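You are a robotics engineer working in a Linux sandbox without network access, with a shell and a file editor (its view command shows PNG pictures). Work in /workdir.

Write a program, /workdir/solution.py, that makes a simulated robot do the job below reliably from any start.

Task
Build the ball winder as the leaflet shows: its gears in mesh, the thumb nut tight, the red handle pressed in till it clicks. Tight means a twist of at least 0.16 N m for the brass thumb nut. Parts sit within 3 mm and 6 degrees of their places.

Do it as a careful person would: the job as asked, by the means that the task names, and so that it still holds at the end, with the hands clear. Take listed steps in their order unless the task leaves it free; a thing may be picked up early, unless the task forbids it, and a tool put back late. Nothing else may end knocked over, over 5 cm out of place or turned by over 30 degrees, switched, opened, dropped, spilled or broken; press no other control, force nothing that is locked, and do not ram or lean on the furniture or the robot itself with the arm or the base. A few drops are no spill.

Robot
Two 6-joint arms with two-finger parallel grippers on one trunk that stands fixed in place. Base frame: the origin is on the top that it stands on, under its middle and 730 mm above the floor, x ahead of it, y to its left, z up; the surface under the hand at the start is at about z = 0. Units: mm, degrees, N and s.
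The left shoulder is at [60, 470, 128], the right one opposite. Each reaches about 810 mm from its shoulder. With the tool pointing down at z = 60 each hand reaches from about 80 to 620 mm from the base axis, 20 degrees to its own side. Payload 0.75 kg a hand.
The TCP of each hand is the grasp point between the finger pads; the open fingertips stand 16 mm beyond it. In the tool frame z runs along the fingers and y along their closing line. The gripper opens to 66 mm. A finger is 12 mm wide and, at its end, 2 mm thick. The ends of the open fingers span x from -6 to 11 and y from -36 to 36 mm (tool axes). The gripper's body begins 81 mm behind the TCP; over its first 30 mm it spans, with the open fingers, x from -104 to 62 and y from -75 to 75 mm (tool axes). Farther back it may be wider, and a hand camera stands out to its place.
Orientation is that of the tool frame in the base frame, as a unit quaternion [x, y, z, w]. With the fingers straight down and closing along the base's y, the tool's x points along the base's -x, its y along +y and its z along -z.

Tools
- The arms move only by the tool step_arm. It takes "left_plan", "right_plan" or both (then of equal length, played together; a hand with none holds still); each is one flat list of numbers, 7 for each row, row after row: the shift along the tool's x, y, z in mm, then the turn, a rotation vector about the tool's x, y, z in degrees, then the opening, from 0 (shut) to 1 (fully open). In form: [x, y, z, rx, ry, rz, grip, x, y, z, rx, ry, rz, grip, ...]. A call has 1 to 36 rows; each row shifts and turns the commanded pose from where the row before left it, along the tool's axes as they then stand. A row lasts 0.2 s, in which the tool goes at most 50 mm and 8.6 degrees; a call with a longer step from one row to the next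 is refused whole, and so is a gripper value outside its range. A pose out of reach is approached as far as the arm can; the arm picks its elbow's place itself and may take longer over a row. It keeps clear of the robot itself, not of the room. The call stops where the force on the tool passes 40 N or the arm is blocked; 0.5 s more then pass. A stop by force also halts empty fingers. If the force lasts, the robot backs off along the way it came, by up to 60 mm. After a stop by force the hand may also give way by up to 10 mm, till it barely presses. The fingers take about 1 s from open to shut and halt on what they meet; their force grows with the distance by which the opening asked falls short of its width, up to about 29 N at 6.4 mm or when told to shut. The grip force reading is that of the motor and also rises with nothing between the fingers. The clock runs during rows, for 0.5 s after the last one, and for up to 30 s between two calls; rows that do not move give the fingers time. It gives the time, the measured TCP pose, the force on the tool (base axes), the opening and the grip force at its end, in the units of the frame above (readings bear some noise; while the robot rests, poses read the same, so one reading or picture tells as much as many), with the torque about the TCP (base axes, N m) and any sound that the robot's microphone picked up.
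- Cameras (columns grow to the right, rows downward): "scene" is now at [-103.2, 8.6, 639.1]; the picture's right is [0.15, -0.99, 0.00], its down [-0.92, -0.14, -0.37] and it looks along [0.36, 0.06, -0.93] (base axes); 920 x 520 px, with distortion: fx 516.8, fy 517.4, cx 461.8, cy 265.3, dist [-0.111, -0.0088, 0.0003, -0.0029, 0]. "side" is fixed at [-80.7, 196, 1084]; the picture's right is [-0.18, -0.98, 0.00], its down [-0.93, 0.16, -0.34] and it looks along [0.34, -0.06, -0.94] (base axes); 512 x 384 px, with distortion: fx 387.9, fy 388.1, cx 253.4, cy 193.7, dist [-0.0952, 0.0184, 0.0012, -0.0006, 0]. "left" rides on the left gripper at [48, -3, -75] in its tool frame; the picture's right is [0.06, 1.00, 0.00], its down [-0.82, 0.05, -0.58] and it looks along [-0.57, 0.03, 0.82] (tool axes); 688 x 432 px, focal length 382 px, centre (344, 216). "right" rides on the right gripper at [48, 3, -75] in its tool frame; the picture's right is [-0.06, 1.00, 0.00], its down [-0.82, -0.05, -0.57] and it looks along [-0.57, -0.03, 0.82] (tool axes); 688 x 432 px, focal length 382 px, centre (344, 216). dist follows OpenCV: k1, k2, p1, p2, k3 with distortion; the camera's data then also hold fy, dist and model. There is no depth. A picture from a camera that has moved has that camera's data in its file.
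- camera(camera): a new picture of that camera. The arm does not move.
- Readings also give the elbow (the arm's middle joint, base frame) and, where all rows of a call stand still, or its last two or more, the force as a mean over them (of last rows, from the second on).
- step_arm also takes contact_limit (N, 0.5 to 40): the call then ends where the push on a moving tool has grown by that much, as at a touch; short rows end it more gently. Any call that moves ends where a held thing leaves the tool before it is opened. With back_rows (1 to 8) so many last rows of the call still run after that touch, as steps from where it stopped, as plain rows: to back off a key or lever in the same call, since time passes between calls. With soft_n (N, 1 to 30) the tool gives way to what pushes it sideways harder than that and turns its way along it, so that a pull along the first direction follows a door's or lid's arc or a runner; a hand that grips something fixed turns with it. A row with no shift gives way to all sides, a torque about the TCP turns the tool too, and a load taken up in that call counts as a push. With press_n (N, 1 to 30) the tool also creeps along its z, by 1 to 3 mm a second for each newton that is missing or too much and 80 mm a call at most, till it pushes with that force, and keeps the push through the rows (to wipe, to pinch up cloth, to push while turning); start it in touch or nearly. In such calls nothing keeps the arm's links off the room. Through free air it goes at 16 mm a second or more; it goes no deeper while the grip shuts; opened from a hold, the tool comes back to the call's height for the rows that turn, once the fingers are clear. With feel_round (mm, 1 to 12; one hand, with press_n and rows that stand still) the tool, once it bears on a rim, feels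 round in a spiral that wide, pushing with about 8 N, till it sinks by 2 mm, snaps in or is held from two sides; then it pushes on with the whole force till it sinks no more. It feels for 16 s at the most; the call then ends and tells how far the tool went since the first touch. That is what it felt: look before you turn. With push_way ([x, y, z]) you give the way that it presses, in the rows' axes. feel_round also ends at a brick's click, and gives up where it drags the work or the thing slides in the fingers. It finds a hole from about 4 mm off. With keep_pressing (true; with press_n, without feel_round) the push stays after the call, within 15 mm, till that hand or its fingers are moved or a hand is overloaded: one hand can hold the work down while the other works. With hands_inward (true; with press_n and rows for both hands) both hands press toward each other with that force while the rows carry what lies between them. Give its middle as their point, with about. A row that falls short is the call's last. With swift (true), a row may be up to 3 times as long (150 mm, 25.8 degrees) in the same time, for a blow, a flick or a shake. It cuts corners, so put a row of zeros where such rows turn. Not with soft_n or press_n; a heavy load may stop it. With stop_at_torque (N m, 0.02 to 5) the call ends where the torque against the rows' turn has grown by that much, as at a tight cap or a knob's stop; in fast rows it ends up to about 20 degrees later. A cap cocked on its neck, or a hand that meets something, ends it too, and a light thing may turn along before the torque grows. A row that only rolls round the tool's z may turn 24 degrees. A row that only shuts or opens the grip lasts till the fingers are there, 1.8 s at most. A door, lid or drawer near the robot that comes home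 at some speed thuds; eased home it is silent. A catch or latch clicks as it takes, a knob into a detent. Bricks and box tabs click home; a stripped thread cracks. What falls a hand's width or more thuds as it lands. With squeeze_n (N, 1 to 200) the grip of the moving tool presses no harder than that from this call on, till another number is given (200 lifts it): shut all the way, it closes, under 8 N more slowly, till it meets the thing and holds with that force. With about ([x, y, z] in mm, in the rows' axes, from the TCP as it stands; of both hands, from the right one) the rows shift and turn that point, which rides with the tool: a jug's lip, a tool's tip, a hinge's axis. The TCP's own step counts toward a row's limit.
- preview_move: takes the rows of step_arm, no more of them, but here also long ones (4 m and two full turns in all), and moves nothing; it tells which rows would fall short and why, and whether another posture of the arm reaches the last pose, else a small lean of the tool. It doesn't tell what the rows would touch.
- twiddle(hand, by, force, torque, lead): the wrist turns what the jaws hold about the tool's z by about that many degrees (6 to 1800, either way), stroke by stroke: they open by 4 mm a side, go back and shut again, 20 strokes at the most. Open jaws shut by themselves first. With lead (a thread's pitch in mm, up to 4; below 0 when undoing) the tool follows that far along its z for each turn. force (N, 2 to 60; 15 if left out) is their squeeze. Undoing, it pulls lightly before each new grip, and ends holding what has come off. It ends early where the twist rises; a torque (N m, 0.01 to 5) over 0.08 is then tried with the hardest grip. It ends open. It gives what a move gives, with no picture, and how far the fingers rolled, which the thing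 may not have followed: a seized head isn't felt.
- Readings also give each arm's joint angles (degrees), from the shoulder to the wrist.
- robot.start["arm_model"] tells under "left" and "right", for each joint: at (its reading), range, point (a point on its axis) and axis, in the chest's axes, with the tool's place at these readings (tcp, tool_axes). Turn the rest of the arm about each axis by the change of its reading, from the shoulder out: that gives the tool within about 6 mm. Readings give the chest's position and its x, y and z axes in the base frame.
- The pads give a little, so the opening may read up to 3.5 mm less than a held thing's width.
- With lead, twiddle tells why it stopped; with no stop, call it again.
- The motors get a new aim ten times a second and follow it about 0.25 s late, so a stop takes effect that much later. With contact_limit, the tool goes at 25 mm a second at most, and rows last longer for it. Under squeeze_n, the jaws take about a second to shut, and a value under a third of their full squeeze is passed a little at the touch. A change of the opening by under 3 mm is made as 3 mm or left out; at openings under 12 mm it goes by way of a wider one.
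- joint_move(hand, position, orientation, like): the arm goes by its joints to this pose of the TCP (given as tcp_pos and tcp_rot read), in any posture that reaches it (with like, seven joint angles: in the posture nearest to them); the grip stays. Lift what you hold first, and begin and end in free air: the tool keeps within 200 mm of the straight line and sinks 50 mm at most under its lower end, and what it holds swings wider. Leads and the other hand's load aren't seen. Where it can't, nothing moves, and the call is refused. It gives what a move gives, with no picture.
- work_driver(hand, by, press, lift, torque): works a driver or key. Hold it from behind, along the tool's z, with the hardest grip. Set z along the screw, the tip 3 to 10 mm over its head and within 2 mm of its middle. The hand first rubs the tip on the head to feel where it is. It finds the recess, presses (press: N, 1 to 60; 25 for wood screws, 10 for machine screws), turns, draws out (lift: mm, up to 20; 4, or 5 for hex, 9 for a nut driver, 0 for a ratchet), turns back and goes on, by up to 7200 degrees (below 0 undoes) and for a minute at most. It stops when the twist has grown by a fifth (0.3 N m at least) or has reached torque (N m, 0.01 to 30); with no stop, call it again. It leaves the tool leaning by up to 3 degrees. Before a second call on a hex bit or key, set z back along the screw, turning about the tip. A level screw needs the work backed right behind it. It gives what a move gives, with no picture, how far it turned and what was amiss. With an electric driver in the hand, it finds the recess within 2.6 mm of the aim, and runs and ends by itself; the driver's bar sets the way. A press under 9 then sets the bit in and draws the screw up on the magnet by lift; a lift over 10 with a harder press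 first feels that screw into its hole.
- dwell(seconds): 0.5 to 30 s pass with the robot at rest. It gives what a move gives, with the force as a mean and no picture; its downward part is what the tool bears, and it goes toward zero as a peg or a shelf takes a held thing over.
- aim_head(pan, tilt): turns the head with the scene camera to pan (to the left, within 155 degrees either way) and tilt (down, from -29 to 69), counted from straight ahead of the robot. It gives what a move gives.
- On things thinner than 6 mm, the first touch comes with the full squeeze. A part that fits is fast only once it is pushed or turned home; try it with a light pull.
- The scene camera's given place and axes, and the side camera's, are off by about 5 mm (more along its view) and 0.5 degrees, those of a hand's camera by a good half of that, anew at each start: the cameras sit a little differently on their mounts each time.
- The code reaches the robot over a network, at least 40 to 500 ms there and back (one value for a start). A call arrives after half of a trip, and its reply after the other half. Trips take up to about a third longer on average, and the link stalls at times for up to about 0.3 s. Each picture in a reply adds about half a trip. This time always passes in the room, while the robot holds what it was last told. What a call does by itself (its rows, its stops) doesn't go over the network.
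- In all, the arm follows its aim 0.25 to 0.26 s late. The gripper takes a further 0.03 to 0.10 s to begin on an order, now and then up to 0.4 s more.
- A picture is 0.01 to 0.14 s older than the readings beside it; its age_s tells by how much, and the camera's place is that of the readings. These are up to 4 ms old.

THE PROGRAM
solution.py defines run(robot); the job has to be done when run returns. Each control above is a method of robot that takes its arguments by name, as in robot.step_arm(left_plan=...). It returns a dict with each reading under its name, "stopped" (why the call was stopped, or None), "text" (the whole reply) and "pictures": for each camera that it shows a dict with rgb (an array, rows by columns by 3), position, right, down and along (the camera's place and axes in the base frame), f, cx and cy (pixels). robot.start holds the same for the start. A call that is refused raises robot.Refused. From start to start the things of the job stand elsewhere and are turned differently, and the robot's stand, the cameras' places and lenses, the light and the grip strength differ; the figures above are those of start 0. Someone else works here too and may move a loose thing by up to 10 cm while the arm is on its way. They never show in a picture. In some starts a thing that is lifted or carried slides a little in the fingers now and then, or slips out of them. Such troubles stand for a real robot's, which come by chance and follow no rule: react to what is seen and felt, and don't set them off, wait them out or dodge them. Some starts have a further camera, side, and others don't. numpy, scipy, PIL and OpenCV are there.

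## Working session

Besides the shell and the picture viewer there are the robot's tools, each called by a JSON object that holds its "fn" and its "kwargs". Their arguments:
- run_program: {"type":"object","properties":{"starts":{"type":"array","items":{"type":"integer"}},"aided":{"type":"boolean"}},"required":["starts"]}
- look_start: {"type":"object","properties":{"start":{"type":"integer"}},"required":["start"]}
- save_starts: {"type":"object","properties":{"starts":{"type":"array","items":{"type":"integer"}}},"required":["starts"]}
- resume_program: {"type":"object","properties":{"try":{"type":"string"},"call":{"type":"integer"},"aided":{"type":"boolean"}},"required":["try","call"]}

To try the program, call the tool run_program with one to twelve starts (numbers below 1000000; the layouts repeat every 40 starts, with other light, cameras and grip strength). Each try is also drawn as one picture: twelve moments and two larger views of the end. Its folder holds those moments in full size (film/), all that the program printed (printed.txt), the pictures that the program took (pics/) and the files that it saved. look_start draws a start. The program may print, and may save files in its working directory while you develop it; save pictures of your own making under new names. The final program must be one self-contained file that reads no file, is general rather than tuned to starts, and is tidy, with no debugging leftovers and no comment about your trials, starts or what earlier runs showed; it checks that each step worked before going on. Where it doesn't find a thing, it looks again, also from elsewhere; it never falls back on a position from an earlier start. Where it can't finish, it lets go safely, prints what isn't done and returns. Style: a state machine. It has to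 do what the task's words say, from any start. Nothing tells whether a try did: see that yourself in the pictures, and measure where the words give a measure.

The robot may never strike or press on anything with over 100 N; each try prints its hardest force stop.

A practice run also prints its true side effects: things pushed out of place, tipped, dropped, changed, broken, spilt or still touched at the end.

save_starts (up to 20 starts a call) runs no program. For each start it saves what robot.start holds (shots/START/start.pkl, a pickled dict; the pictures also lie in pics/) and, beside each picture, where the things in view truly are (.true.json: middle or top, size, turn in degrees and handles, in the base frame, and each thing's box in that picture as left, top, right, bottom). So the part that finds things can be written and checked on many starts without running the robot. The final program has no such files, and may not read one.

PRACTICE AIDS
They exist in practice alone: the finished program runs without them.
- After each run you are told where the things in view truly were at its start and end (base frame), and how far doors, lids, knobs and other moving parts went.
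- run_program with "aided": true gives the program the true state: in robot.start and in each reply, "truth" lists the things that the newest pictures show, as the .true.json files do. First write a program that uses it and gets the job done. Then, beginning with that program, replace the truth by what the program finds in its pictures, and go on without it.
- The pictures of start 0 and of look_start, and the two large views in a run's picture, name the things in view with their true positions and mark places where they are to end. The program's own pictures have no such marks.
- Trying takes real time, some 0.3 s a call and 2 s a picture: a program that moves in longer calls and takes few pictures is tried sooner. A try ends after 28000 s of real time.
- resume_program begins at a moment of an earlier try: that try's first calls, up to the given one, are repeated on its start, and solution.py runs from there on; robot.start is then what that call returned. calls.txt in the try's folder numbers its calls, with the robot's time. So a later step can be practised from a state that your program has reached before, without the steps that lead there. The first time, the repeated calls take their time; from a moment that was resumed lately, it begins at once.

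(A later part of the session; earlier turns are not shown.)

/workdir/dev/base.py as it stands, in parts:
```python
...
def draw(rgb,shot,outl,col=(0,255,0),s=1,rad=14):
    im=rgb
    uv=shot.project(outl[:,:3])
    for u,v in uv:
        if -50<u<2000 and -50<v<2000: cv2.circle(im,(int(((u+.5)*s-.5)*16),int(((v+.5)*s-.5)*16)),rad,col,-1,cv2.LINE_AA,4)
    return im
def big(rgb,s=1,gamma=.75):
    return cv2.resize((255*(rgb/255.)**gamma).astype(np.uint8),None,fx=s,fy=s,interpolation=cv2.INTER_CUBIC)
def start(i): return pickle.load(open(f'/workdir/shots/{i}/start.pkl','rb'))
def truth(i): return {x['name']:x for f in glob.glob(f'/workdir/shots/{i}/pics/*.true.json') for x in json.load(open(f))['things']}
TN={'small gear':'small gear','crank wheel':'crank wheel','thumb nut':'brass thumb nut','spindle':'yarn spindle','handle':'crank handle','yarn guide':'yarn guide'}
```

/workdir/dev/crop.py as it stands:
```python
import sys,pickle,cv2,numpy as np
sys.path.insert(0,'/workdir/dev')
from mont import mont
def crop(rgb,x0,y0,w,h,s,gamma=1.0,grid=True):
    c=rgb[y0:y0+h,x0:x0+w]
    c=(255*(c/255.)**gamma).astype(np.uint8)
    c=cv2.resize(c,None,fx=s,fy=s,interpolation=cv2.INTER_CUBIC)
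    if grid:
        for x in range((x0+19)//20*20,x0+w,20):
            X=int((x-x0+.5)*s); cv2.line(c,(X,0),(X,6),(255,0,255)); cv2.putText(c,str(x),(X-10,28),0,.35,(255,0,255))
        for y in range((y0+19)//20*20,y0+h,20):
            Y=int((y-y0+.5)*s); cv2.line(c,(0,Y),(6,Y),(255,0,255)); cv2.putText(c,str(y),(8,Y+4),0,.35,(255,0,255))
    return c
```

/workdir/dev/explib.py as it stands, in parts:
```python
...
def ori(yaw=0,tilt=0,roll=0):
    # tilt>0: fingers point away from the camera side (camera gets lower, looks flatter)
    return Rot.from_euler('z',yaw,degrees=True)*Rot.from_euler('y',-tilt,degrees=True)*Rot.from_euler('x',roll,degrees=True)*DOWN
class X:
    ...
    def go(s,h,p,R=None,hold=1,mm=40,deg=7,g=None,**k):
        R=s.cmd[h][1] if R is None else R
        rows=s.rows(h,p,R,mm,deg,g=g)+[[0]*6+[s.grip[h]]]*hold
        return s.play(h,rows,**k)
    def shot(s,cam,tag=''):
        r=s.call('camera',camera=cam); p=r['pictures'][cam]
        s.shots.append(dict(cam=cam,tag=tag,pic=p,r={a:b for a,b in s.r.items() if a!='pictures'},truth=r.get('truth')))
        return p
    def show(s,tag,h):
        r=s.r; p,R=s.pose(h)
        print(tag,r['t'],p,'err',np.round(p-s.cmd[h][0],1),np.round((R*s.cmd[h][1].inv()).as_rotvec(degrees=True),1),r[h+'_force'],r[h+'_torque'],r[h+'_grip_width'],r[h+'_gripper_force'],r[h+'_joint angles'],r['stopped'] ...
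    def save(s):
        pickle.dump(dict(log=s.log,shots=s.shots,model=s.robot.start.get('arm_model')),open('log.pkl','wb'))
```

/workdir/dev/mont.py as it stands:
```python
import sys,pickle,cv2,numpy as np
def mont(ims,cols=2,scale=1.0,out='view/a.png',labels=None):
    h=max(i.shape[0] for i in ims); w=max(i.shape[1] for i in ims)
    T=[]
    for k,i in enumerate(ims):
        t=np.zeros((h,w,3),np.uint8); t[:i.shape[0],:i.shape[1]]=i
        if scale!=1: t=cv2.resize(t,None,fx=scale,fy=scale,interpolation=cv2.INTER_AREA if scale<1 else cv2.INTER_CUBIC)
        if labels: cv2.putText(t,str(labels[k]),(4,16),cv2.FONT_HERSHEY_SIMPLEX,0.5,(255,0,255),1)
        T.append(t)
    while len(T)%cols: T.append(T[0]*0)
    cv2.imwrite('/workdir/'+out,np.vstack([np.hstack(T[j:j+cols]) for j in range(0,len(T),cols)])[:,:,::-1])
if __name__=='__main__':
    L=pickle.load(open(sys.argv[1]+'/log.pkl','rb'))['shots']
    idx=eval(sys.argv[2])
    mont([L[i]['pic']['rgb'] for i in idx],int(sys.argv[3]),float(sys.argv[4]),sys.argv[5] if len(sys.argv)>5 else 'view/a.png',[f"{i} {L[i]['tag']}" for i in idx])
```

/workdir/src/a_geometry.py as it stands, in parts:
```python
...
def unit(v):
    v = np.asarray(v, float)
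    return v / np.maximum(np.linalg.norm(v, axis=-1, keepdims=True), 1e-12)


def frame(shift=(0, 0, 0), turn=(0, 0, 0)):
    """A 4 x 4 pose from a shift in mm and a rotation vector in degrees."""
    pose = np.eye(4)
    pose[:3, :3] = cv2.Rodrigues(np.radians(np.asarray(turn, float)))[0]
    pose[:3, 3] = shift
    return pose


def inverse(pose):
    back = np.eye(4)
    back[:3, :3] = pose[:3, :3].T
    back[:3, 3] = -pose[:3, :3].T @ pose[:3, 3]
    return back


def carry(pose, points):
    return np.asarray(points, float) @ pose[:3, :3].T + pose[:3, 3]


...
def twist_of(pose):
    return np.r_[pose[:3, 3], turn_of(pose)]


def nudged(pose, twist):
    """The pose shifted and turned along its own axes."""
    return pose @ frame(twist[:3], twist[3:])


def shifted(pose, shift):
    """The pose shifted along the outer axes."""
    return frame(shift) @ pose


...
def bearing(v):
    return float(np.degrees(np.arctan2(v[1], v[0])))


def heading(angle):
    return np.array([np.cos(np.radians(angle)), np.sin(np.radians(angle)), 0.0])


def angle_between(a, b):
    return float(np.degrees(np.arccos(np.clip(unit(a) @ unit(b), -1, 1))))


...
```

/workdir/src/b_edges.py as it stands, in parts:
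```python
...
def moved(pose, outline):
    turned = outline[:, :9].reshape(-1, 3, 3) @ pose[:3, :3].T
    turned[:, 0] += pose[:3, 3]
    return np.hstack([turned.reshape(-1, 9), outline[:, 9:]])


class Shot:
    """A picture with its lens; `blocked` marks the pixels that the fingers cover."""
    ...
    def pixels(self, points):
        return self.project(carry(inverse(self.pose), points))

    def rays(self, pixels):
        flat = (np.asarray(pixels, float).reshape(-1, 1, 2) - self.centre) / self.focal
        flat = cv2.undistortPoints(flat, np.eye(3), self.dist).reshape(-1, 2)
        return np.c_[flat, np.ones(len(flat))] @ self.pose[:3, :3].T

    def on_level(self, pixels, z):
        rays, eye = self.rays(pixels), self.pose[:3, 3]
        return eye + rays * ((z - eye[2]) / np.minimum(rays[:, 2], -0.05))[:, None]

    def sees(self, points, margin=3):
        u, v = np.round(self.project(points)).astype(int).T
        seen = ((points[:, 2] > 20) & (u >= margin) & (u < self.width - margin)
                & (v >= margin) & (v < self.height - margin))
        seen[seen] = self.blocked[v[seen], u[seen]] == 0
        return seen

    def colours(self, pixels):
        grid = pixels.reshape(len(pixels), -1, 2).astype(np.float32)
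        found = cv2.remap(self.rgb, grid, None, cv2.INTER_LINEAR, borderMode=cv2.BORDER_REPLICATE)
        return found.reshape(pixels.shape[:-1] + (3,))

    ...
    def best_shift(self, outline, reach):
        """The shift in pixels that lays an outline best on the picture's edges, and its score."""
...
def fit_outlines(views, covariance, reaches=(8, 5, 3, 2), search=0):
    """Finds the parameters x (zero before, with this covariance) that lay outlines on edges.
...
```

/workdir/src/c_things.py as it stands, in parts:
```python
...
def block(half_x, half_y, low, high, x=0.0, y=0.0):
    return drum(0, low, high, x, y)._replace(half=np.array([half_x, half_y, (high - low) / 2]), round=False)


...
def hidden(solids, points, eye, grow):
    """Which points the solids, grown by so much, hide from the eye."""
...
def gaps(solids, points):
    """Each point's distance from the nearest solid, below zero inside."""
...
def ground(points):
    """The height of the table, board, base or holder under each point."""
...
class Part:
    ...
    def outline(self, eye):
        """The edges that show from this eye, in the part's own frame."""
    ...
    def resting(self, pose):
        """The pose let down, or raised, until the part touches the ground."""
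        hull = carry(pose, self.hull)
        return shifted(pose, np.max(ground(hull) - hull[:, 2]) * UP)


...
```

View /workdir/view/a.png

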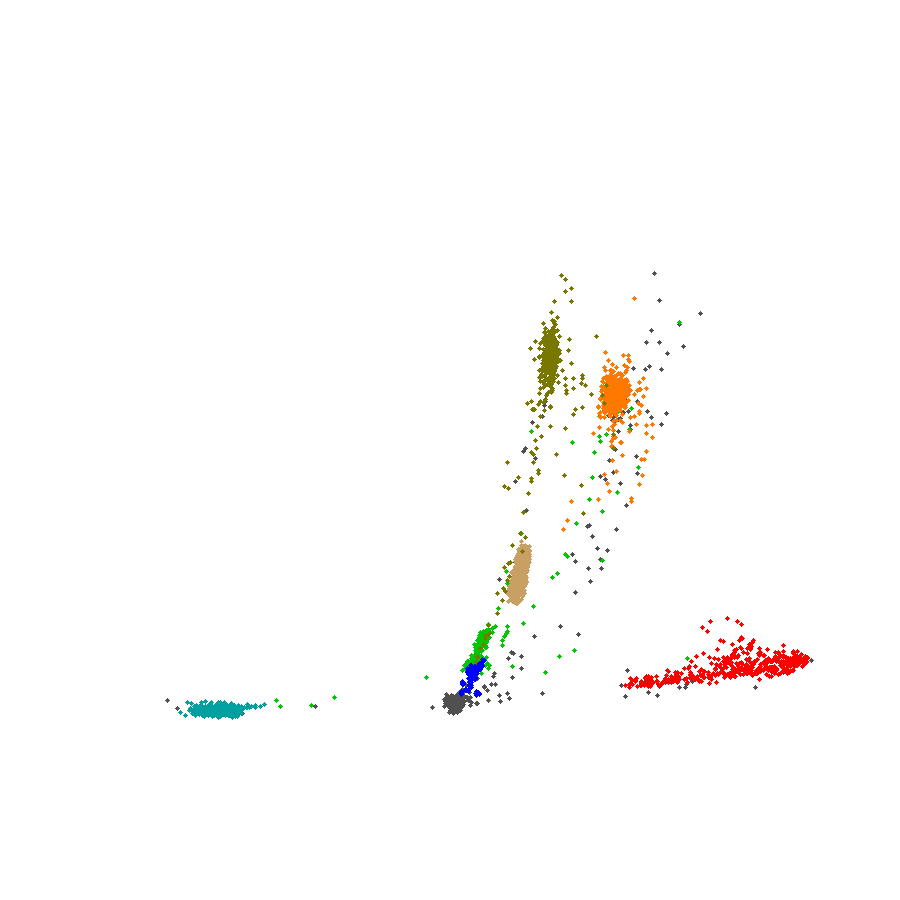

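```bash
cd /workdir && cat > src/d_sight.py <<'EOF'
# ---------------------------------------------------------------- finding things

MAT_SPOTS = np.array([[x, y, BOARD_TOP] for x in range(-60, 151, 10) for y in range(-290, 281, 10)], float)
MAT_SPOTS = MAT_SPOTS[ground(MAT_SPOTS) == BOARD_TOP]

# Tests on the log ratios red/green and green/blue and the log brightness, against the mat's.
COLOURS = {
    GEAR: lambda a, b, light: (b > 0.55) & (a > 0.52 * b) & (a < 1.2 * b) & (a + b > 1.1),
    SPINDLE: lambda a, b, light: (light > 0.78) & (np.abs(a) < 0.25) & (b < 0.22),
    WHEEL: lambda a, b, light: a < -0.3,
    NUT: lambda a, b, light: (b > 0.6) & (a < 0.5 * b),
    HANDLE: lambda a, b, light: (a > 0.45) & (b < 0.45 * a),
    GUIDE: lambda a, b, light: (light < -0.5) & (np.abs(a) < 0.25) & (np.abs(b) < 0.3),
}

# Tilts in which a part comes to rest: the usual ones, then those after a tumble.
STANCES = {
    GEAR: ((0, 16), (30, 90, 155, 180)),
    SPINDLE: ((0,), (10, 47, 106, 180)),
    WHEEL: ((0, 8), (18, 30, 156, 180)),
    NUT: ((0, 20, 42), (65, 90)),
    HANDLE: ((85,), (0, 73, 97, 180)),
    GUIDE: ((0,), (78, 90, 102)),
}

Sighting = namedtuple("Sighting", "pose quality")


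def tints(shot, grey):
    level = np.log(shot.rgb + 10) - grey
    return level[..., 0] - level[..., 1], level[..., 1] - level[..., 2], level[..., 1]


def mat_grey(shot, solids):
    """The mat's colour in this picture, or None if too little of it shows."""
    spots = MAT_SPOTS[shot.sees(carry(inverse(shot.pose), MAT_SPOTS))]
    spots = spots[~hidden(solids, spots + UP, shot.pose[:3, 3], 0)]
    if len(spots) < 25:
        return None
    level = np.log(shot.colours(shot.pixels(spots)) + 10)
    return np.median(level[level[:, 1] >= np.percentile(level[:, 1], 40)], 0)


def patches(shot, mask, z):
    """The outlines of a mask's patches, laid on the level z."""
    mask = cv2.morphologyEx((mask & (shot.blocked == 0)).astype(np.uint8), cv2.MORPH_OPEN, np.ones((3, 3)))
    contours = cv2.findContours(mask, cv2.RETR_EXTERNAL, cv2.CHAIN_APPROX_NONE)[0]
    return [shot.on_level(c, z)[:, :2].astype(np.float32) for c in contours if len(c) > 12]


def kit_edges(eye, solids):
    points = KIT_OUTLINE[:, :3]
    return KIT_OUTLINE[~(hidden([BASE, HOLDER], points, eye, -0.5) | hidden(POSTS + solids, points, eye, 1.0))]


def fit_kit(shot, place, covariance, solids, reaches=(8, 5, 3, 2), search=0):
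    """Fits the kit's edges; place(x) is the camera's pose."""
    view = (shot, lambda x: inverse(place(x)), lambda pose: kit_edges(inverse(pose)[:3, 3], solids))
    return fit_outlines([view], covariance, reaches, search)


def find_kit(shot):
    """The kit's pose in the robot's frame from a picture of the head, or None."""
    level = np.log(shot.rgb + 10).reshape(-1, 3)
    a, b, light = tints(shot, np.median(level[level[:, 1] > np.median(level[:, 1])], 0))
    wood = cv2.morphologyEx(((b > 0.17) & (b < 0.6) & (a > 0.05)).astype(np.uint8), cv2.MORPH_OPEN, np.ones((7, 7)))
    found = []
    for patch in patches(shot, wood > 0, BASE_TOP):
        centre, (across, along), yaw = cv2.minAreaRect(patch)
        if across > along:
            across, along, yaw = along, across, yaw + 90
        if not (90 < across < 190 and 220 < along < 360):
            continue
        for turn in (0, 180):
            guess = frame((*centre, 0), (0, 0, yaw + turn))
            fit = fit_kit(shot, lambda x: inverse(nudged(guess, x)) @ shot.pose,
                          np.diag([15, 15, 5, 0.6, 0.6, 4]) ** 2, [], (12, 8, 5, 3, 2), 20)
            kit = nudged(guess, fit.x)
            found.append(Sighting(frame((*kit[:2, 3], 0), (0, 0, bearing(kit[:, 0]))), fit.support))
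    best = max(found, key=lambda sighting: sighting.quality, default=None)
    return best.pose if best and best.quality > 0.55 else None


def part_edges(part, eye, pose, solids):
    """The part's edges, in its own frame, that an eye sees past the other solids."""
    edges = part.outline(carry(inverse(pose), eye))
    return edges[~hidden(solids, carry(pose, edges[:, :3]), eye, -0.8)]


def refine(part, pose, shots, solids, spread, reaches=(8, 5, 3, 2), search=0):
    """Fits a part's pose to pictures; spread is the doubt of its middle, then of its turn."""
    middle = carry(pose, part.middle)

    def at(x):
        return frame(middle + x[:3], x[3:]) @ shifted(pose, -middle)

    def view(shot):
        back = inverse(shot.pose)
        return (shot, lambda x: back @ at(x),
                lambda seen: part_edges(part, shot.pose[:3, 3], shot.pose @ seen, solids))

    fit = fit_outlines([view(shot) for shot in shots], np.diag(spread) ** 2.0, reaches, search)
    return Sighting(at(fit.x), fit.support * min(fit.count / 20, 1))


def stances(part, tilts):
    for tilt in tilts:
        count = 1 if tilt % 180 == 0 else 24 if part.height > 50 and 60 < tilt < 120 else 8
        for way in np.arange(count) * 360 / count:
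            for spin in np.arange(3) * 120 / part.teeth if part.teeth else [0]:
                yield frame(turn=tilt * heading(way)) @ frame(turn=(0, 0, spin))


def match(part, shot, guesses, solids, reach, spread, rests=True):
    """Slides each guessed pose over the picture, by reach mm at most, and refines the best ones."""
    eye, back, ranked = shot.pose[:3, 3], inverse(shot.pose), []
    for pose in guesses:
        edges = moved(back @ pose, part_edges(part, eye, pose, solids))
        edges = edges[edges[:, 9:].any(1) & shot.sees(edges[:, :3], -20)]
        if len(edges) < 12:
            continue
        middle = carry(pose, part.middle)
        scale = shot.focal[0] / np.linalg.norm(middle - eye)
        shift, score = shot.best_shift(edges, int(reach * scale) + 1)
        if rests:
            pose = part.resting(shifted(pose, shot.on_level(shot.pixels(middle) + shift, middle[2])[0] - middle))
        else:
            pose = shifted(pose, shot.pose[:3, :2] @ shift / scale)
        ranked.append(Sighting(pose, score))
    ranked.sort(key=lambda sighting: -sighting.quality)
    found = [refine(part, sighting.pose, [shot], solids, spread) for sighting in ranked[:4]]
    return max(found, key=lambda sighting: sighting.quality, default=Sighting(None, 0.0))


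def coloured(part, pose, shot, mask, solids):
    """The share of the part's unhidden body that has its colour in the picture."""
    body = carry(pose, part.hull * (0.7, 0.7, 0.9) + 0.1 * part.middle)
    body = body[shot.sees(carry(inverse(shot.pose), body)) & ~hidden(solids, body, shot.pose[:3, 3], -0.8)]
    u, v = np.round(shot.pixels(body)).astype(int).T
    return float(np.mean(mask[v, u])) if len(body) else 0.0


def places_of(part, shot, mask):
    """Where patches of the part's colour lie in the work area, the likeliest first."""
    area = max(np.pi * part.radius ** 2, 1.4 * part.radius * part.height)
    found = []
    for patch in patches(shot, mask, BOARD_TOP + min(part.height / 2, part.radius)):
        centre, sides, _ = cv2.minAreaRect(patch)
        share = cv2.contourArea(patch) / area
        if -160 < centre[0] < 260 and abs(centre[1]) < 430 and 0.08 < share < 4:
            found.append((abs(np.log(share)), np.array([*centre, 0.0])))
    return [place for _, place in sorted(found, key=lambda entry: entry[0])]


def find_part(part, shot, grey, solids, expected=None):
    """Looks for a part where it is expected, then wherever its colour shows."""
    mask = COLOURS[part](*tints(shot, grey))
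    spread, reach = (4, 4, 3, 8, 8, 8), 10 + part.height / 5
    places = places_of(part, shot, mask)[:4]
    trials = []
    if expected is not None:
        trials.append([expected @ stance for stance in stances(part, [0])])
        places = [carry(expected, part.middle)] + places
    for tilts in STANCES[part]:
        trials += [(tilts, place) for place in places]
    best = Sighting(None, 0.0)
    for trial in trials:
        if isinstance(trial, tuple):
            trial = [part.resting(shifted(stance, trial[1] - carry(stance, part.middle)))
                     for stance in stances(part, trial[0])]
        pose, quality = match(part, shot, trial, solids, reach, spread)
        if pose is not None:
            quality *= min(0.5 + coloured(part, pose, shot, mask, solids), 1)
        if quality > best.quality:
            best = Sighting(pose, quality)
        if best.quality > 0.7:
            break
    return best
EOF
cat > dev/t_scene.py <<'EOF'
exec(open('/workdir/dev/base.py').read())
ims=[]
for i in eval(sys.argv[1]):
    s=start(i); t=truth(i); S=Shot(s['pictures']['scene']); t0=time.time()
    kit=find_kit(S)
    if kit is None: print(i,'NO KIT'); continue
    tk=frame((145,t['yarn guide']['centre'][1]-245,0))
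    S.pose=inverse(kit)@S.pose
    f=fit_kit(S,lambda x:nudged(S.pose,x),np.diag([5,5,8,1,1,1.])**2,[]); S.pose=nudged(S.pose,f.x)
    grey=mat_grey(S,[BASE,HOLDER]); line_=f'{i:2d} {twist_of(inverse(tk)@kit)[[0,1,5]].round(1)}'
    im=big(s['pictures']['scene']['rgb'],2)
    for p in PARTS:
        g=find_part(p,S,grey,[BASE,HOLDER],frame((105,245,11)) if p is GUIDE else None)
        T=t[TN[p.name]]
        if g.pose is None: line_+=f' | {p.name[:5]} NONE'; continue
        e=carry(tk@g.pose,p.middle)-T['centre']
        line_+=f" | {p.name[:5]} q{g.quality:.2f} e{np.linalg.norm(e):3.0f} t{angle_between(g.pose[:3,2],UP):3.0f}/{T['tilt']:<3.0f}"
        draw(im,S,moved(inverse(S.pose)@g.pose,part_edges(p,S.pose[:3,3],g.pose,[])),s=2)
    print(line_,'%.1fs'%(time.time()-t0)); ims.append(im[160:840,300:1600])
mont(ims[:4],2,0.8)
EOF
python dev/t_scene.py "range(40)"
```

```text
 0 [-4.1  5.4 -0.1] | small q0.76 e  2 t  0/0   | spind NONE | crank q0.80 e  3 t  0/0   | thumb q0.84 e  4 t 25/0   | handl q0.89 e  1 t 86/86  | yarn  q0.72 e  7 t  7/0   0.5s
 1 [-2.5  1.5  0.2] | small q0.67 e  0 t  3/0   | spind q0.72 e  3 t  1/0   | crank q0.69 e  6 t  1/0   | thumb q0.86 e  4 t 20/0   | handl q0.94 e  1 t 84/86  | yarn  q0.81 e 40 t 70/0   0.9s
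 2 [ 8.4  1.5 -0.5] | small q0.66 e 20 t  2/0   | spind NONE | crank q0.73 e  5 t  1/0   | thumb q0.80 e  4 t 24/0   | handl q0.85 e  1 t100/101 | yarn  q0.71 e  8 t  7/0   0.6s
 3 [-2.  -5.9  0.2] | small q0.76 e  2 t  1/0   | spind q0.78 e  3 t  1/0   | crank q0.81 e  3 t  0/0   | thumb q0.89 e  4 t 26/0   | handl q0.70 e  1 t 73/74  | yarn  q0.77 e  6 t  4/0   0.6s
 4 [-5.6  2.   0.5] | small q0.63 e  8 t  1/0   | spind q0.72 e  2 t  1/0   | crank q0.79 e  2 t  0/0   | thumb q0.75 e  1 t  3/0   | handl q0.87 e  1 t 82/86  | yarn  q0.84 e 42 t 70/0   0.8s
 5 [-0.1 -0.3 -0.6] | small q0.73 e  2 t  2/0   | spind q0.71 e  3 t  1/0   | crank q0.82 e  2 t  0/0   | thumb q0.89 e  4 t 26/0   | handl q0.92 e  0 t 87/86  | yarn  q0.77 e  6 t  5/0   0.5s
 6 [ 0.9 -3.6 -0.6] | small q0.67 e  2 t  1/0   | spind q0.67 e  3 t  1/0   | crank q0.82 e  3 t  0/0   | thumb q0.87 e  5 t 31/0   | handl q0.78 e  1 t 86/86  | yarn  q0.82 e 43 t 72/0   1.0s
 7 [ 4.5 -4.6  0. ] | small q0.74 e  1 t  1/0   | spind q0.64 e  3 t  1/0   | crank q0.73 e  1 t  0/0   | thumb q0.87 e  4 t 24/0   | handl q0.71 e  1 t 82/86  | yarn  q0.76 e  8 t  8/0   0.7s
 8 [-0.8 -4.8 -0.4] | small q0.72 e  2 t  2/0   | spind q0.75 e  3 t  1/0   | crank q0.81 e  3 t  0/0   | thumb q0.90 e  4 t 27/0   | handl q0.86 e  1 t 87/86  | yarn  q0.81 e 41 t 72/0   0.6s
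 9 [-7.2 13.  -0.2] | small q0.71 e  8 t145/0   | spind q0.68 e  3 t  1/0   | crank q0.83 e  0 t  0/0   | thumb q0.69 e 12 t 14/17  | handl q0.80 e  4 t 81/96  | yarn  q0.68 e 10 t  3/0   2.0s
10 [-3.7  0.3  0.1] | small q0.78 e  2 t  1/0   | spind q0.73 e  2 t  1/0   | crank q0.83 e  2 t  0/0   | thumb q0.44 e 16 t 45/45  | handl q0.90 e  1 t 86/86  | yarn  q0.69 e  5 t  3/0   1.4s
11 [-1.6  0.7 -0.2] | small q0.79 e  2 t  0/0   | spind q0.70 e  3 t  1/0   | crank q0.78 e  4 t  0/0   | thumb q0.83 e  4 t 22/0   | handl q0.90 e  1 t 85/86  | yarn  q0.77 e 43 t 72/0   0.6s
12 [-5.8  6.  -0.2] | small q0.69 e  1 t  1/0   | spind q0.73 e  2 t  1/0   | crank q0.83 e  2 t  0/0   | thumb q0.83 e  4 t 24/0   | handl q0.82 e  2 t 95/86  | yarn  q0.66 e  6 t  3/0   1.0s
13 [-10.5   2.2   0.1] | small q0.76 e  1 t  1/0   | spind q0.71 e  1 t  1/0   | crank q0.82 e  3 t  0/0   | thumb q0.73 e 12 t 20/18  | handl q0.81 e  2 t 87/81  | yarn  q0.73 e  6 t  4/0   0.6s
14 [-2.  -2.3  0.1] | small q0.70 e  1 t  1/0   | spind q0.50 e  2 t  1/0   | crank q0.80 e  2 t  0/0   | thumb q0.70 e 12 t 22/19  | handl q0.93 e  1 t 86/86  | yarn  q0.72 e 11 t  3/0   0.7s
15 [ -4.3 -12.4  -0.6] | small q0.68 e  7 t  3/0   | spind q0.66 e  3 t  1/0   | crank q0.81 e  2 t  8/8   | thumb q0.45 e 17 t 40/49  | handl q0.73 e  1 t 84/86  | yarn  q0.81 e 41 t 73/0   1.4s
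16 [ 2.8 -7.7 -0.5] | small q0.68 e  8 t148/0   | spind q0.67 e  3 t  1/0   | crank q0.81 e  2 t  0/0   | thumb q0.90 e  4 t 28/0   | handl q0.81 e  1 t 87/86  | yarn  q0.68 e 40 t 80/0   1.4s
17 [12.   1.2  0.3] | small q0.69 e  8 t  2/0   | spind q0.72 e  3 t  1/0   | crank q0.79 e  5 t  0/0   | thumb q0.92 e  4 t 25/0   | handl q0.75 e  0 t 87/86  | yarn  q0.86 e 41 t 72/0   0.8s
18 [ 3.7  4.3 -0.3] | small q0.64 e  1 t 17/16  | spind q0.74 e  3 t  1/0   | crank q0.81 e  2 t  0/0   | thumb q0.80 e  4 t 24/0   | handl q0.73 e  2 t 82/86  | yarn  q0.71 e  6 t  5/0   0.6s
19 [ 3.5  2.2 -0.3] | small q0.71 e  2 t  1/0   | spind q0.75 e  2 t  1/0   | crank q0.82 e  2 t  0/0   | thumb q0.84 e  4 t 23/0   | handl q0.91 e  0 t 86/86  | yarn  q0.74 e  5 t  5/0   0.4s
20 [-10.8   7.9  -0.5] | small q0.71 e  7 t  1/0   | spind q0.72 e  3 t  1/0   | crank q0.78 e  4 t  0/0   | thumb q0.84 e  5 t 27/0   | handl q0.90 e  1 t 87/86  | yarn  q0.80 e 43 t 71/0   1.2s
21 [5.3 6.2 0. ] | small q0.68 e  8 t  1/0   | spind q0.68 e  1 t  1/0   | crank q0.79 e  2 t  0/0   | thumb q0.59 e 10 t 25/45  | handl q0.81 e  0 t 87/86  | yarn  q0.81 e 42 t 74/0   1.4s
22 [4.1 5.2 0.2] | small q0.69 e  7 t  4/0   | spind q0.74 e  3 t  1/0   | crank q0.71 e  4 t  1/0   | thumb q0.68 e 13 t 14/17  | handl q0.78 e  2 t 79/86  | yarn  q0.69 e 41 t 72/0   1.4s
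23 [-0.7 -4.5  0.1] | small q0.74 e  2 t  2/0   | spind q0.75 e  2 t  1/0   | crank q0.82 e  3 t  0/0   | thumb q0.81 e  4 t 19/0   | handl q0.79 e  1 t 88/86  | yarn  q0.75 e 10 t  4/0   0.4s
24 [-5.1  8.9  0. ] | small q0.68 e  1 t  1/0   | spind q0.73 e  3 t  1/0   | crank q0.82 e  3 t  0/0   | thumb q0.89 e  5 t 22/0   | handl q0.88 e  2 t 76/76  | yarn  q0.75 e  5 t  4/0   0.5s
25 [ 2.5  7.1 -0.4] | small q0.72 e  7 t  1/0   | spind q0.57 e  4 t  1/0   | crank q0.84 e  2 t  8/8   | thumb q0.90 e  4 t 24/0   | handl q0.82 e  1 t 82/86  | yarn  q0.76 e 42 t 74/0   1.1sTraceback (most recent call last):
  File "/workdir/dev/t_scene.py", line 13, in <module>
    g=find_part(p,S,grey,[BASE,HOLDER],frame((105,245,11)) if p is GUIDE else None)
  File "/workdir/src/d_sight.py", line 171, in find_part
    pose, quality = match(part, shot, trial, solids, reach, spread)
                    ~~~~~^^^^^^^^^^^^^^^^^^^^^^^^^^^^^^^^^^^^^^^^^^
  File "/workdir/src/d_sight.py", line 119, in match
    edges = edges[edges[:, 9:].any(1) & shot.sees(edges[:, :3], -20)]
                                        ~~~~~~~~~^^^^^^^^^^^^^^^^^^^
  File "/workdir/src/b_edges.py", line 104, in sees
    seen[seen] = self.blocked[v[seen], u[seen]] == 0
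                 ~~~~~~~~~~~~^^^^^^^^^^^^^^^^^^
IndexError: index 520 is out of bounds for axis 0 with size 520
```

```bash
cd /workdir && python - <<'EOF'
s=open('/workdir/src/d_sight.py').read()
a=s.index('def stances'); 
s=s[:a]+'''def stances(part, tilts):
    for tilt in tilts:
        count = 1 if tilt % 180 == 0 else 24 if part.height > 50 and 60 < tilt < 120 else 8
        for way in np.arange(count) * 360 / count:
            for spin in np.arange(3) * 120 / part.teeth if part.teeth else [0]:
                yield frame(turn=tilt * heading(way)) @ frame(turn=(0, 0, spin))


def doubt_at_rest(part, pose):
    """How far a resting part may be off: hardly at all in height and tilt if it stands flat."""
    if abs(pose[2, 2]) > 0.999:
        return 4, 4, 1, 0.5, 0.5, 8
    return 4, 4, 4, 8, 8, 8


def rest_on_ray(part, pose, shot, pixel):
    """The part at rest where its middle shows at this pixel."""
    for _ in range(3):
        middle = carry(pose, part.middle)
        pose = shifted(pose, shot.on_level(pixel, middle[2])[0] - middle)
        rested = part.resting(pose)
        pose = shifted(pose, 0.7 * (rested[:3, 3] - pose[:3, 3]))
    return rested


def slide(part, pose, shot, solids, reach):
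    """The pixel, within reach mm, at which the part's middle fits best, and the score there."""
    eye, middle = shot.pose[:3, 3], carry(pose, part.middle)
    edges = moved(inverse(shot.pose) @ pose, part_edges(part, eye, pose, solids))
    edges = edges[edges[:, 9:].any(1) & shot.sees(edges[:, :3])]
    if len(edges) < 12:
        return shot.pixels(middle), 0.0
    shift, score = shot.best_shift(edges, int(reach * shot.focal[0] / np.linalg.norm(middle - eye)) + 1)
    return shot.pixels(middle) + shift, score


def match_near(part, guesses, shot, solids, reach, spread):
    """The best fit near some guessed poses of a part that need not rest on the ground."""
    slid = sorted(((*slide(part, pose, shot, solids, reach), pose) for pose in guesses), key=lambda s: -s[1])
    found = []
    for pixel, _, pose in slid[:3]:
        middle = carry(pose, part.middle)
        way = unit(shot.rays(pixel)[0]) * np.linalg.norm(middle - shot.pose[:3, 3])
        found.append(refine(part, shifted(pose, shot.pose[:3, 3] + way - middle), [shot], solids, spread))
    return max(found, key=lambda sighting: sighting.quality)


def match_resting(part, tilts, places, shot, solids, reach):
    """Fits of a part that rests with one of these tilts near one of these places."""
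    slid = []
    for place in places:
        for stance in stances(part, tilts):
            pose = part.resting(shifted(stance, place - carry(stance, part.middle)))
            slid.append((*slide(part, pose, shot, solids, reach), pose))
    slid.sort(key=lambda entry: -entry[1])
    poses = [rest_on_ray(part, pose, shot, pixel) for pixel, score, pose in slid[:4] if score > 0.1]
    return [refine(part, pose, [shot], solids, doubt_at_rest(part, pose)) for pose in poses]


def coloured(part, pose, shot, mask, solids):
    """The share of the part's unhidden body that has its colour in the picture."""
    body = carry(pose, part.hull * (0.7, 0.7, 0.9) + 0.1 * part.middle)
    body = body[shot.sees(carry(inverse(shot.pose), body)) & ~hidden(solids, body, shot.pose[:3, 3], -0.8)]
    u, v = np.round(shot.pixels(body)).astype(int).T
    return float(np.mean(mask[v, u])) if len(body) else 0.0


def places_of(part, shot, mask):
    """Where patches of the part's colour lie in the work area, the likeliest first."""
    area = max(np.pi * part.radius ** 2, 1.4 * part.radius * part.height)
    found = []
    for patch in patches(shot, mask, BOARD_TOP + min(part.height / 2, part.radius)):
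        centre = np.array([*cv2.minAreaRect(patch)[0], 0.0])
        share = cv2.contourArea(patch) / area
        if gaps([WORK_AREA], centre[None])[0] < 0 and 0.08 < share < 4:
            found.append((abs(np.log(share)), centre))
    return [place for _, place in sorted(found, key=lambda entry: entry[0])][:4]


def find_part(part, shot, grey, solids, near=None):
    """Looks for a loose part near a given place, then wherever else it may show."""
    mask = COLOURS[part](*tints(shot, grey))
    groups = [] if near is None else [([near], 12 + part.height / 5)]
    if part in (SPINDLE, GUIDE):
        groups.append((WORK_GRID[shot.sees(carry(inverse(shot.pose), WORK_GRID))], 30))
    else:
        groups += [([place], 8 + part.height / 5) for place in places_of(part, shot, mask)]
    best = Sighting(None, 0.0)
    for tilts, likelihood in zip(STANCES[part], (1.0, 0.9, 0.8)):
        for places, reach in groups:
            if best.quality > 0.8 * likelihood or not tilts:
                break
            for pose, quality in match_resting(part, tilts, places, shot, solids, reach):
                quality *= min(0.5 + coloured(part, pose, shot, mask, solids), 1) * likelihood
                if tilts is STANCES[part][1] and np.ptp(ground(carry(pose, 1.3 * part.hull))) == 0:
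                    quality *= 0.7
                best = max(best, Sighting(pose, quality), key=lambda sighting: sighting.quality)
    return best
'''
a=s.index('# Tilts in which'); b=s.index('Sighting = ')
s=s[:a]+'''# Tilts in which a part comes to rest: as it is laid out, leaning on an edge, and after a tumble.
STANCES = {
    GEAR: ((0,), (16, 30), (90, 155, 180)),
    SPINDLE: ((0,), (10,), (47, 106, 180)),
    WHEEL: ((0,), (8, 18, 30), (156, 180)),
    NUT: ((0,), (18, 45), (90,)),
    HANDLE: ((85,), (73, 98), (0, 180)),
    GUIDE: ((90,), (78, 102), (0,)),
}

'''+s[b:]
s=s.replace("(light > 0.78) & (np.abs(a) < 0.25) & (b < 0.22)","(light > 0.3) & (np.abs(a) < 0.25) & (b < 0.25)")
s=s.replace("\n# Tests on the log","""WORK_AREA = block(200, 420, -50, 50, 50, 0)
WORK_GRID = np.array([[x, y, 20] for x in range(-125, 226, 50) for y in range(-400, 401, 50)], float)

# Tests on the log""")
open('/workdir/src/d_sight.py','w').write(s)
s=open('/workdir/dev/t_scene.py').read()
s=s.replace("g=find_part(p,S,grey,[BASE,HOLDER],frame((105,245,11)) if p is GUIDE else None)","g=match_near(p,[frame((105,245,11))],S,[BASE,HOLDER],3,(1,1,1,2,2,2)) if p is GUIDE else find_part(p,S,grey,[BASE,HOLDER])")
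open('/workdir/dev/t_scene.py','w').write(s)
EOF
python dev/t_scene.py "[4,9,14,10]+list(range(20,40))"
```

```text
 4 [-5.6  2.   0.5] | small q0.67 e  0 t  0/0   | spind q0.70 e  2 t  1/0   | crank q0.79 e  0 t  0/0   | thumb q0.77 e  0 t  0/0   | handl q0.88 e  2 t 81/86  | yarn  q0.76 e 17 t  1/0   3.7s
 9 [-7.2 13.  -0.2] | small q0.68 e  1 t  0/0   | spind q0.67 e  2 t  1/0   | crank q0.84 e  1 t  0/0   | thumb q0.69 e 10 t  0/17  | handl q0.80 e  4 t 80/96  | yarn  q0.84 e 17 t  2/0   3.9s
14 [-2.  -2.3  0.1] | small q0.67 e  0 t  0/0   | spind q0.69 e  2 t  1/0   | crank q0.79 e  0 t  0/0   | thumb q0.72 e  9 t  0/19  | handl q0.94 e  1 t 86/86  | yarn  q0.75 e 18 t  2/0   3.8s
10 [-3.7  0.3  0.1] | small q0.79 e  0 t  0/0   | spind q0.69 e  2 t  1/0   | crank q0.83 e  1 t  0/0   | thumb q0.37 e 17 t 46/45  | handl q0.90 e  9 t 83/86  | yarn  q0.73 e 17 t  2/0   3.9s
20 [-10.8   7.9  -0.5] | small q0.75 e  0 t  0/0   | spind q0.70 e  2 t  1/0   | crank q0.80 e  0 t  0/0   | thumb q0.73 e  0 t  0/0   | handl q0.90 e  1 t 87/86  | yarn  q0.81 e 16 t  2/0   3.6s
21 [5.3 6.2 0. ] | small q0.69 e  0 t  0/0   | spind q0.67 e  2 t  1/0   | crank q0.78 e  0 t  0/0   | thumb q0.44 e  7 t  0/45  | handl q0.74 e  1 t 84/86  | yarn  q0.74 e 17 t  1/0   4.0s
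22 [4.1 5.2 0.2] | small q0.70 e  1 t  0/0   | spind q0.72 e  1 t  1/0   | crank q0.72 e  0 t  0/0   | thumb q0.70 e 10 t  0/17  | handl q0.75 e  2 t 80/86  | yarn  q0.79 e 17 t  1/0   1.0s
23 [-0.7 -4.5  0.1] | small q0.73 e  0 t  0/0   | spind q0.74 e  1 t  1/0   | crank q0.82 e  0 t  0/0   | thumb q0.80 e  0 t  0/0   | handl q0.80 e  1 t 88/86  | yarn  q0.71 e 17 t  1/0   0.7s
24 [-5.1  8.9  0. ] | small q0.68 e  1 t  0/0   | spind q0.71 e  2 t  1/0   | crank q0.81 e  1 t  0/0   | thumb q0.75 e  0 t  0/0   | handl q0.88 e  2 t 76/76  | yarn  q0.75 e 16 t  3/0   3.6s
25 [ 2.5  7.1 -0.4] | small q0.75 e  0 t  0/0   | spind q0.62 e  2 t  0/0   | crank q0.75 e  3 t  8/8   | thumb q0.77 e  0 t  0/0   | handl q0.81 e  1 t 82/86  | yarn  q0.82 e 17 t  1/0   14.6s
26 [ 0.1 -7.7  0.2] | small q0.74 e  0 t  0/0   | spind q0.69 e  2 t  1/0   | crank q0.80 e  1 t  0/0   | thumb q0.75 e  0 t  0/0   | handl q0.80 e  1 t 90/86  | yarn  q0.76 e 17 t  1/0   3.5s
27 [-1.5 -5.9 -0.1] | small q0.68 e  1 t  0/0   | spind q0.67 e  2 t  0/0   | crank q0.77 e  1 t  0/0   | thumb q0.53 e 17 t 48/37  | handl q0.93 e  2 t 87/86  | yarn  q0.84 e 17 t  1/0   3.7s
28 [1.4 6.9 0. ] | small q0.74 e  0 t  0/0   | spind q0.73 e  2 t  1/0   | crank q0.76 e  0 t  0/0   | thumb q0.73 e  0 t  0/0   | handl q0.80 e  1 t 73/74  | yarn  q0.82 e 17 t  1/0   0.9s
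29 [-3.2  3.9  0.4] | small q0.72 e  0 t  0/0   | spind q0.72 e  2 t  0/0   | crank q0.81 e  1 t  0/0   | thumb q0.75 e  0 t  0/0   | handl q0.71 e  1 t 80/86  | yarn  q0.71 e 17 t  2/0   0.9s
30 [-1.3  2.5  0.1] | small q0.77 e  0 t  0/0   | spind q0.77 e  2 t  1/0   | crank q0.83 e  1 t  0/0   | thumb q0.75 e  0 t  0/0   | handl q0.77 e  1 t 86/86  | yarn  q0.86 e 17 t  0/0   0.7s
31 [0.2 4.1 0.2] | small q0.75 e  1 t  0/0   | spind q0.74 e  1 t  1/0   | crank q0.83 e  1 t  0/0   | thumb q0.77 e  0 t  0/0   | handl q0.93 e  1 t 79/80  | yarn  q0.84 e 17 t  2/0   0.7s
32 [-0.8  6.8  0.1] | small q0.61 e  0 t 19/19  | spind q0.69 e  2 t  0/0   | crank q0.74 e  1 t  9/9   | thumb q0.77 e  0 t  0/0   | handl q0.86 e  1 t 86/86  | yarn  q0.80 e 17 t  0/0   4.0s
33 [ 3.3 -5.7  0. ] | small q0.74 e  0 t  0/0   | spind q0.69 e  2 t  1/0   | crank q0.80 e  1 t  0/0   | thumb q0.73 e  0 t  0/0   | handl q0.77 e  1 t 79/86  | yarn  q0.69 e 17 t  2/0   3.5s
34 [-0.1 -4.9  0.2] | small q0.76 e  1 t  0/0   | spind q0.68 e  2 t  1/0   | crank q0.80 e  1 t  0/0   | thumb q0.71 e  0 t  0/0   | handl q0.88 e  0 t 86/86  | yarn  q0.82 e 17 t  0/0   3.7s
35 [-2.4  2.9  0.1] | small q0.77 e  0 t  0/0   | spind q0.75 e  1 t  1/0   | crank q0.83 e  0 t  0/0   | thumb q0.78 e  0 t  0/0   | handl q0.74 e  1 t 85/86  | yarn  q0.72 e 17 t  1/0   0.7s
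36 [1.6 8.9 0. ] | small q0.72 e  1 t  0/0   | spind q0.70 e  2 t  1/0   | crank q0.79 e  0 t  0/0   | thumb q0.70 e 11 t 25/17  | handl q0.76 e  1 t 82/86  | yarn  q0.78 e 16 t  1/0   3.7s
37 [-1.9 -1.5 -0.2] | small q0.60 e  1 t 19/18  | spind q0.66 e  2 t  1/0   | crank q0.82 e  1 t  0/0   | thumb q0.78 e  0 t  0/0   | handl q0.82 e  2 t 84/86  | yarn  q0.76 e 17 t  1/0   3.6s
38 [ 2.2 -4.7 -0.1] | small q0.68 e  0 t  0/0   | spind q0.71 e  1 t  0/0   | crank q0.80 e  0 t  0/0   | thumb q0.74 e  0 t  0/0   | handl q0.76 e  0 t 82/86  | yarn  q0.79 e 17 t  2/0   3.7s
39 [-4.8 -4.7 -0.2] | small q0.75 e  0 t  0/0   | spind q0.68 e  2 t  1/0   | crank q0.80 e  1 t  0/0   | thumb q0.71 e 12 t 23/18  | handl q0.81 e  1 t101/100 | yarn  q0.80 e 17 t  2/0   3.9s
```

View /workdir/view/a.png

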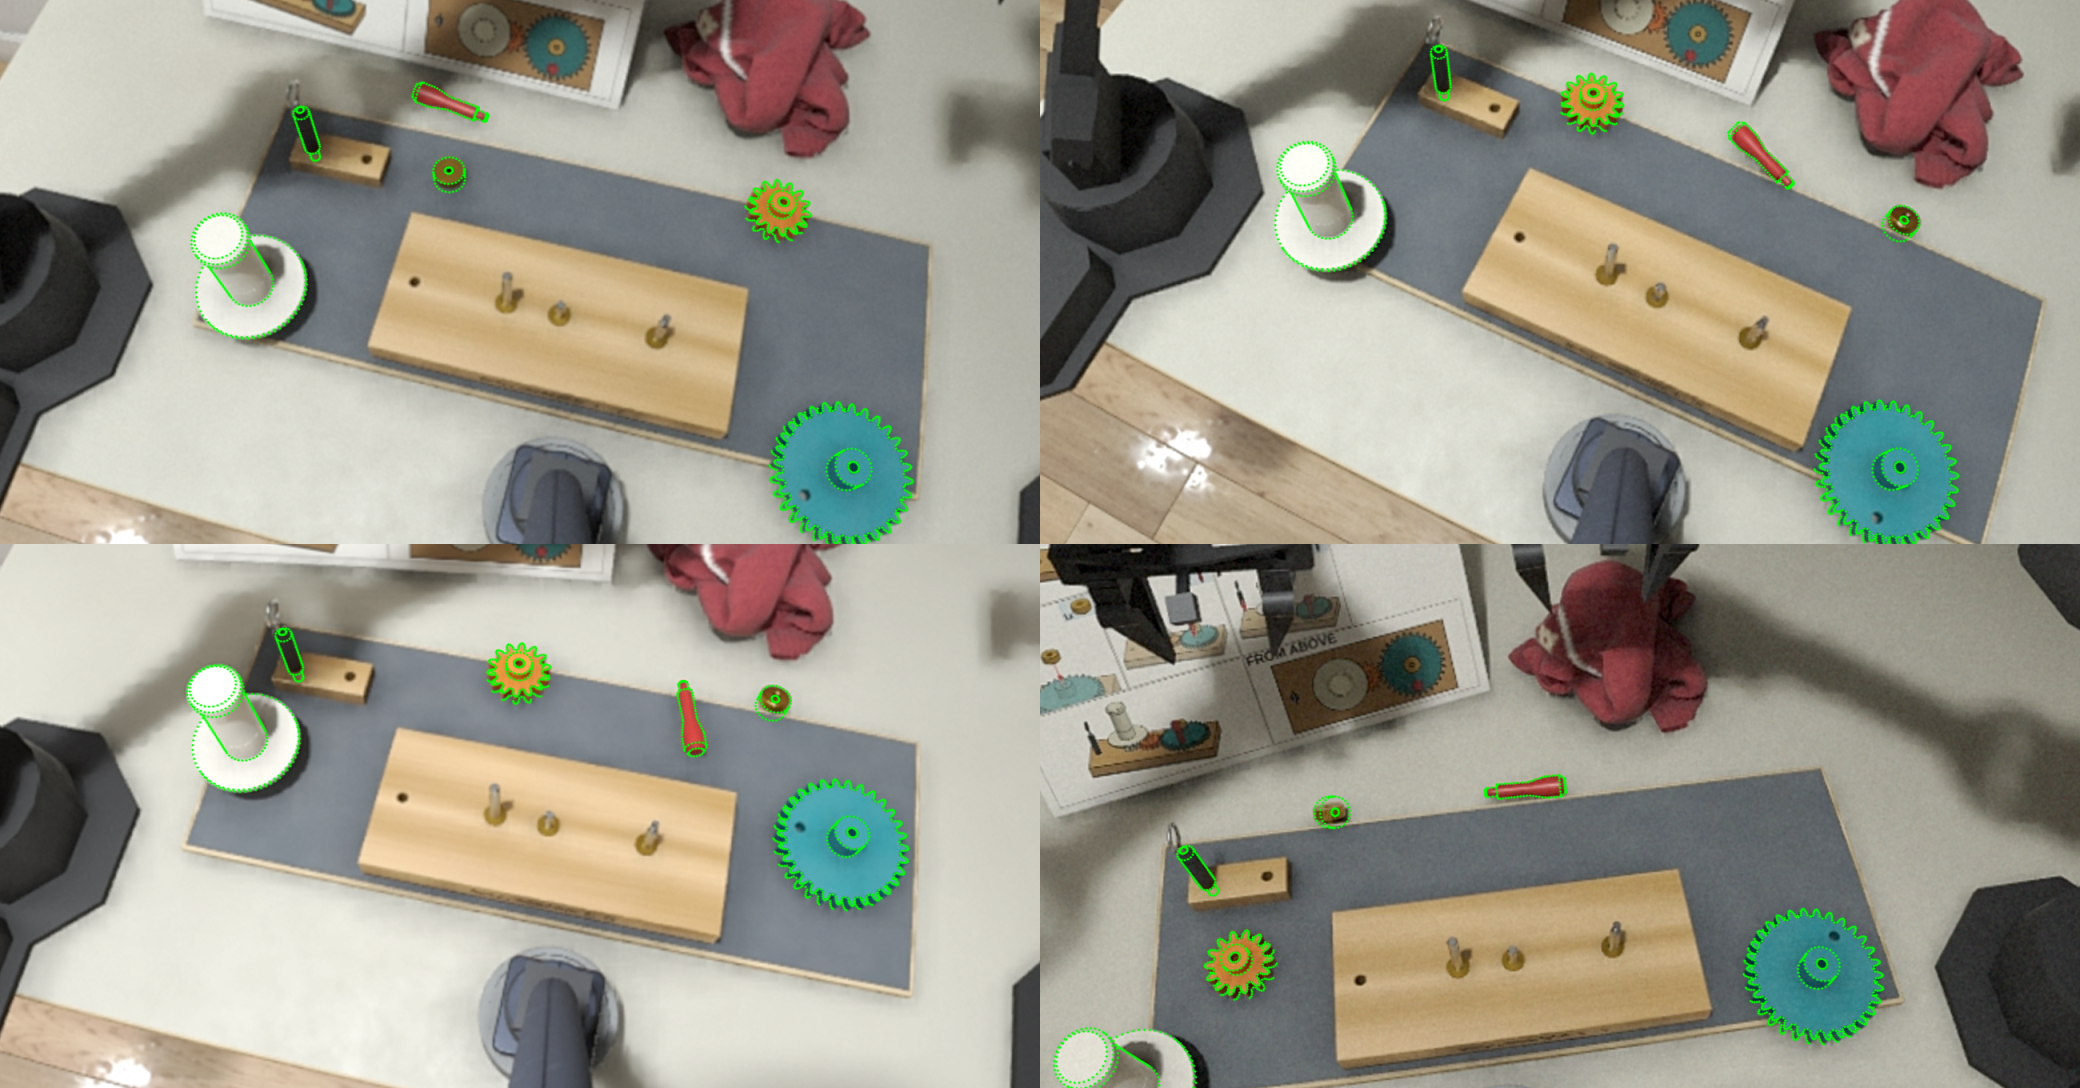

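```bash
cd /workdir && cat > solution.py <<'EOF'
import sys; sys.path.insert(0,'/workdir/dev')
from explib import *
def run(robot):
    x=X(robot)
    T={t['name']:t for t in robot.start['truth']}
    def v(h,p,R,tag,cam=None):
        x.go(h,p,R,hold=2); x.shot(cam or h,tag)
    try:
        for h,sg in (('left',1),('right',-1)):
            p=x.cmd[h][0]
            x.go(h,[250,p[1],max(p[2],280)],ori(0))
        x.go('right',[230,-330,280],ori(30))
        n=np.array(T['brass thumb nut']['centre'])
        x.go('left',[n[0]-40,n[1],200],ori(-60))
        v('left',n+[-20,0,70],ori(-60),'nut')
        v('left',n+[-10,10,35],ori(-90,25),'nut')
        v('left',n+[0,25,30],ori(-90,35),'nut')
        v('left',n+[0,0,80],ori(-90,0),'nut')
        v('left',n+[-5,0,40],ori(-140,0),'nut')
        n=np.array(T['crank handle']['centre'])
        x.go('left',[n[0]-40,n[1]+50,200],ori(-60))
        x.go('left',[230,330,280],ori(-30))
        x.go('right',[n[0]-40,n[1]-50,200],ori(60))
        v('right',n+[-10,0,45],ori(60),'handle')
        v('right',n+[-10,0,45],ori(0),'handle')
        v('right',n+[-10,0,45],ori(110),'handle')
        v('right',n+[0,0,80],ori(90,-20),'handle')
    finally: x.save()
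EOF
```

```text
(no output)
```

{"fn": "run_program", "kwargs": {"starts": [10], "aided": true}}

```text
start 10: the program ran to its end; ended at 40 s after 25 calls; force stops 0; side effects: none; picture: runs/007_start10/film.png
truly, at the start (base frame, mm): small gear middle [179.0, 194.0, 20.0], turned -91.0 degrees; yarn spindle middle [81.0, 263.0, 67.0], turned 108.0 degrees; crank wheel middle [107.0, -258.0, 24.0], turned -42.0 degrees; yarn guide middle [250.0, 220.0, 63.0], turned -90.0 degrees; brass thumb nut middle [313.0, 120.0, 11.0], turned -101.0 degrees; crank handle middle [316.0, -54.0, 8.0], turned -20.0 degrees; ball winder leaflet middle [486.0, 190.0, 133.0], turned -78.0 degrees; red jumper middle [466.0, -157.0, 24.0], its own corners (two of the hem, then the upper outer ends) [[479.0, -61.0, 5.0], [554.0, -243.0, 3.0], [491.0, -200.0, 8.0], [411.0, -163.0, 3.0]], the middle of its top edge [532.0, -133.0, 1.0], 20% lying open; winder project board middle [190.0, -30.0, 14.0], turned -90.0 degrees; ball winder base middle [145.0, -25.0, 49.0], turned -90.0 degrees
truly, at the end (base frame, mm): small gear middle [179.0, 194.0, 20.0], turned -91.0 degrees; yarn spindle middle [81.0, 263.0, 67.0], turned 108.0 degrees; crank wheel middle [107.0, -258.0, 24.0], turned -42.0 degrees; yarn guide middle [250.0, 220.0, 63.0], turned -90.0 degrees; brass thumb nut middle [313.0, 120.0, 11.0], turned -101.0 degrees; crank handle middle [316.0, -54.0, 8.0], turned -20.0 degrees; winder project board middle [190.0, -30.0, 14.0], turned -90.0 degrees; ball winder base middle [145.0, -25.0, 49.0], turned -90.0 degrees; red jumper middle [466.0, -157.0, 24.0], its own corners (two of the hem, then the upper outer ends) [[479.0, -61.0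, 5.0], [554.0, -243.0, 3.0], [491.0, -200.0, 8.0], [411.0, -163.0, 3.0]], the middle of its top edge [532.0, -133.0, 1.0], 20% lying open; ball winder leaflet middle [486.0, 190.0, 133.0], turned -78.0 degrees
```

```bash
cd /workdir && python dev/mont.py runs/007_start10 "range(9)" 3 1.0 view/a.png
```

```text
(no output)
```

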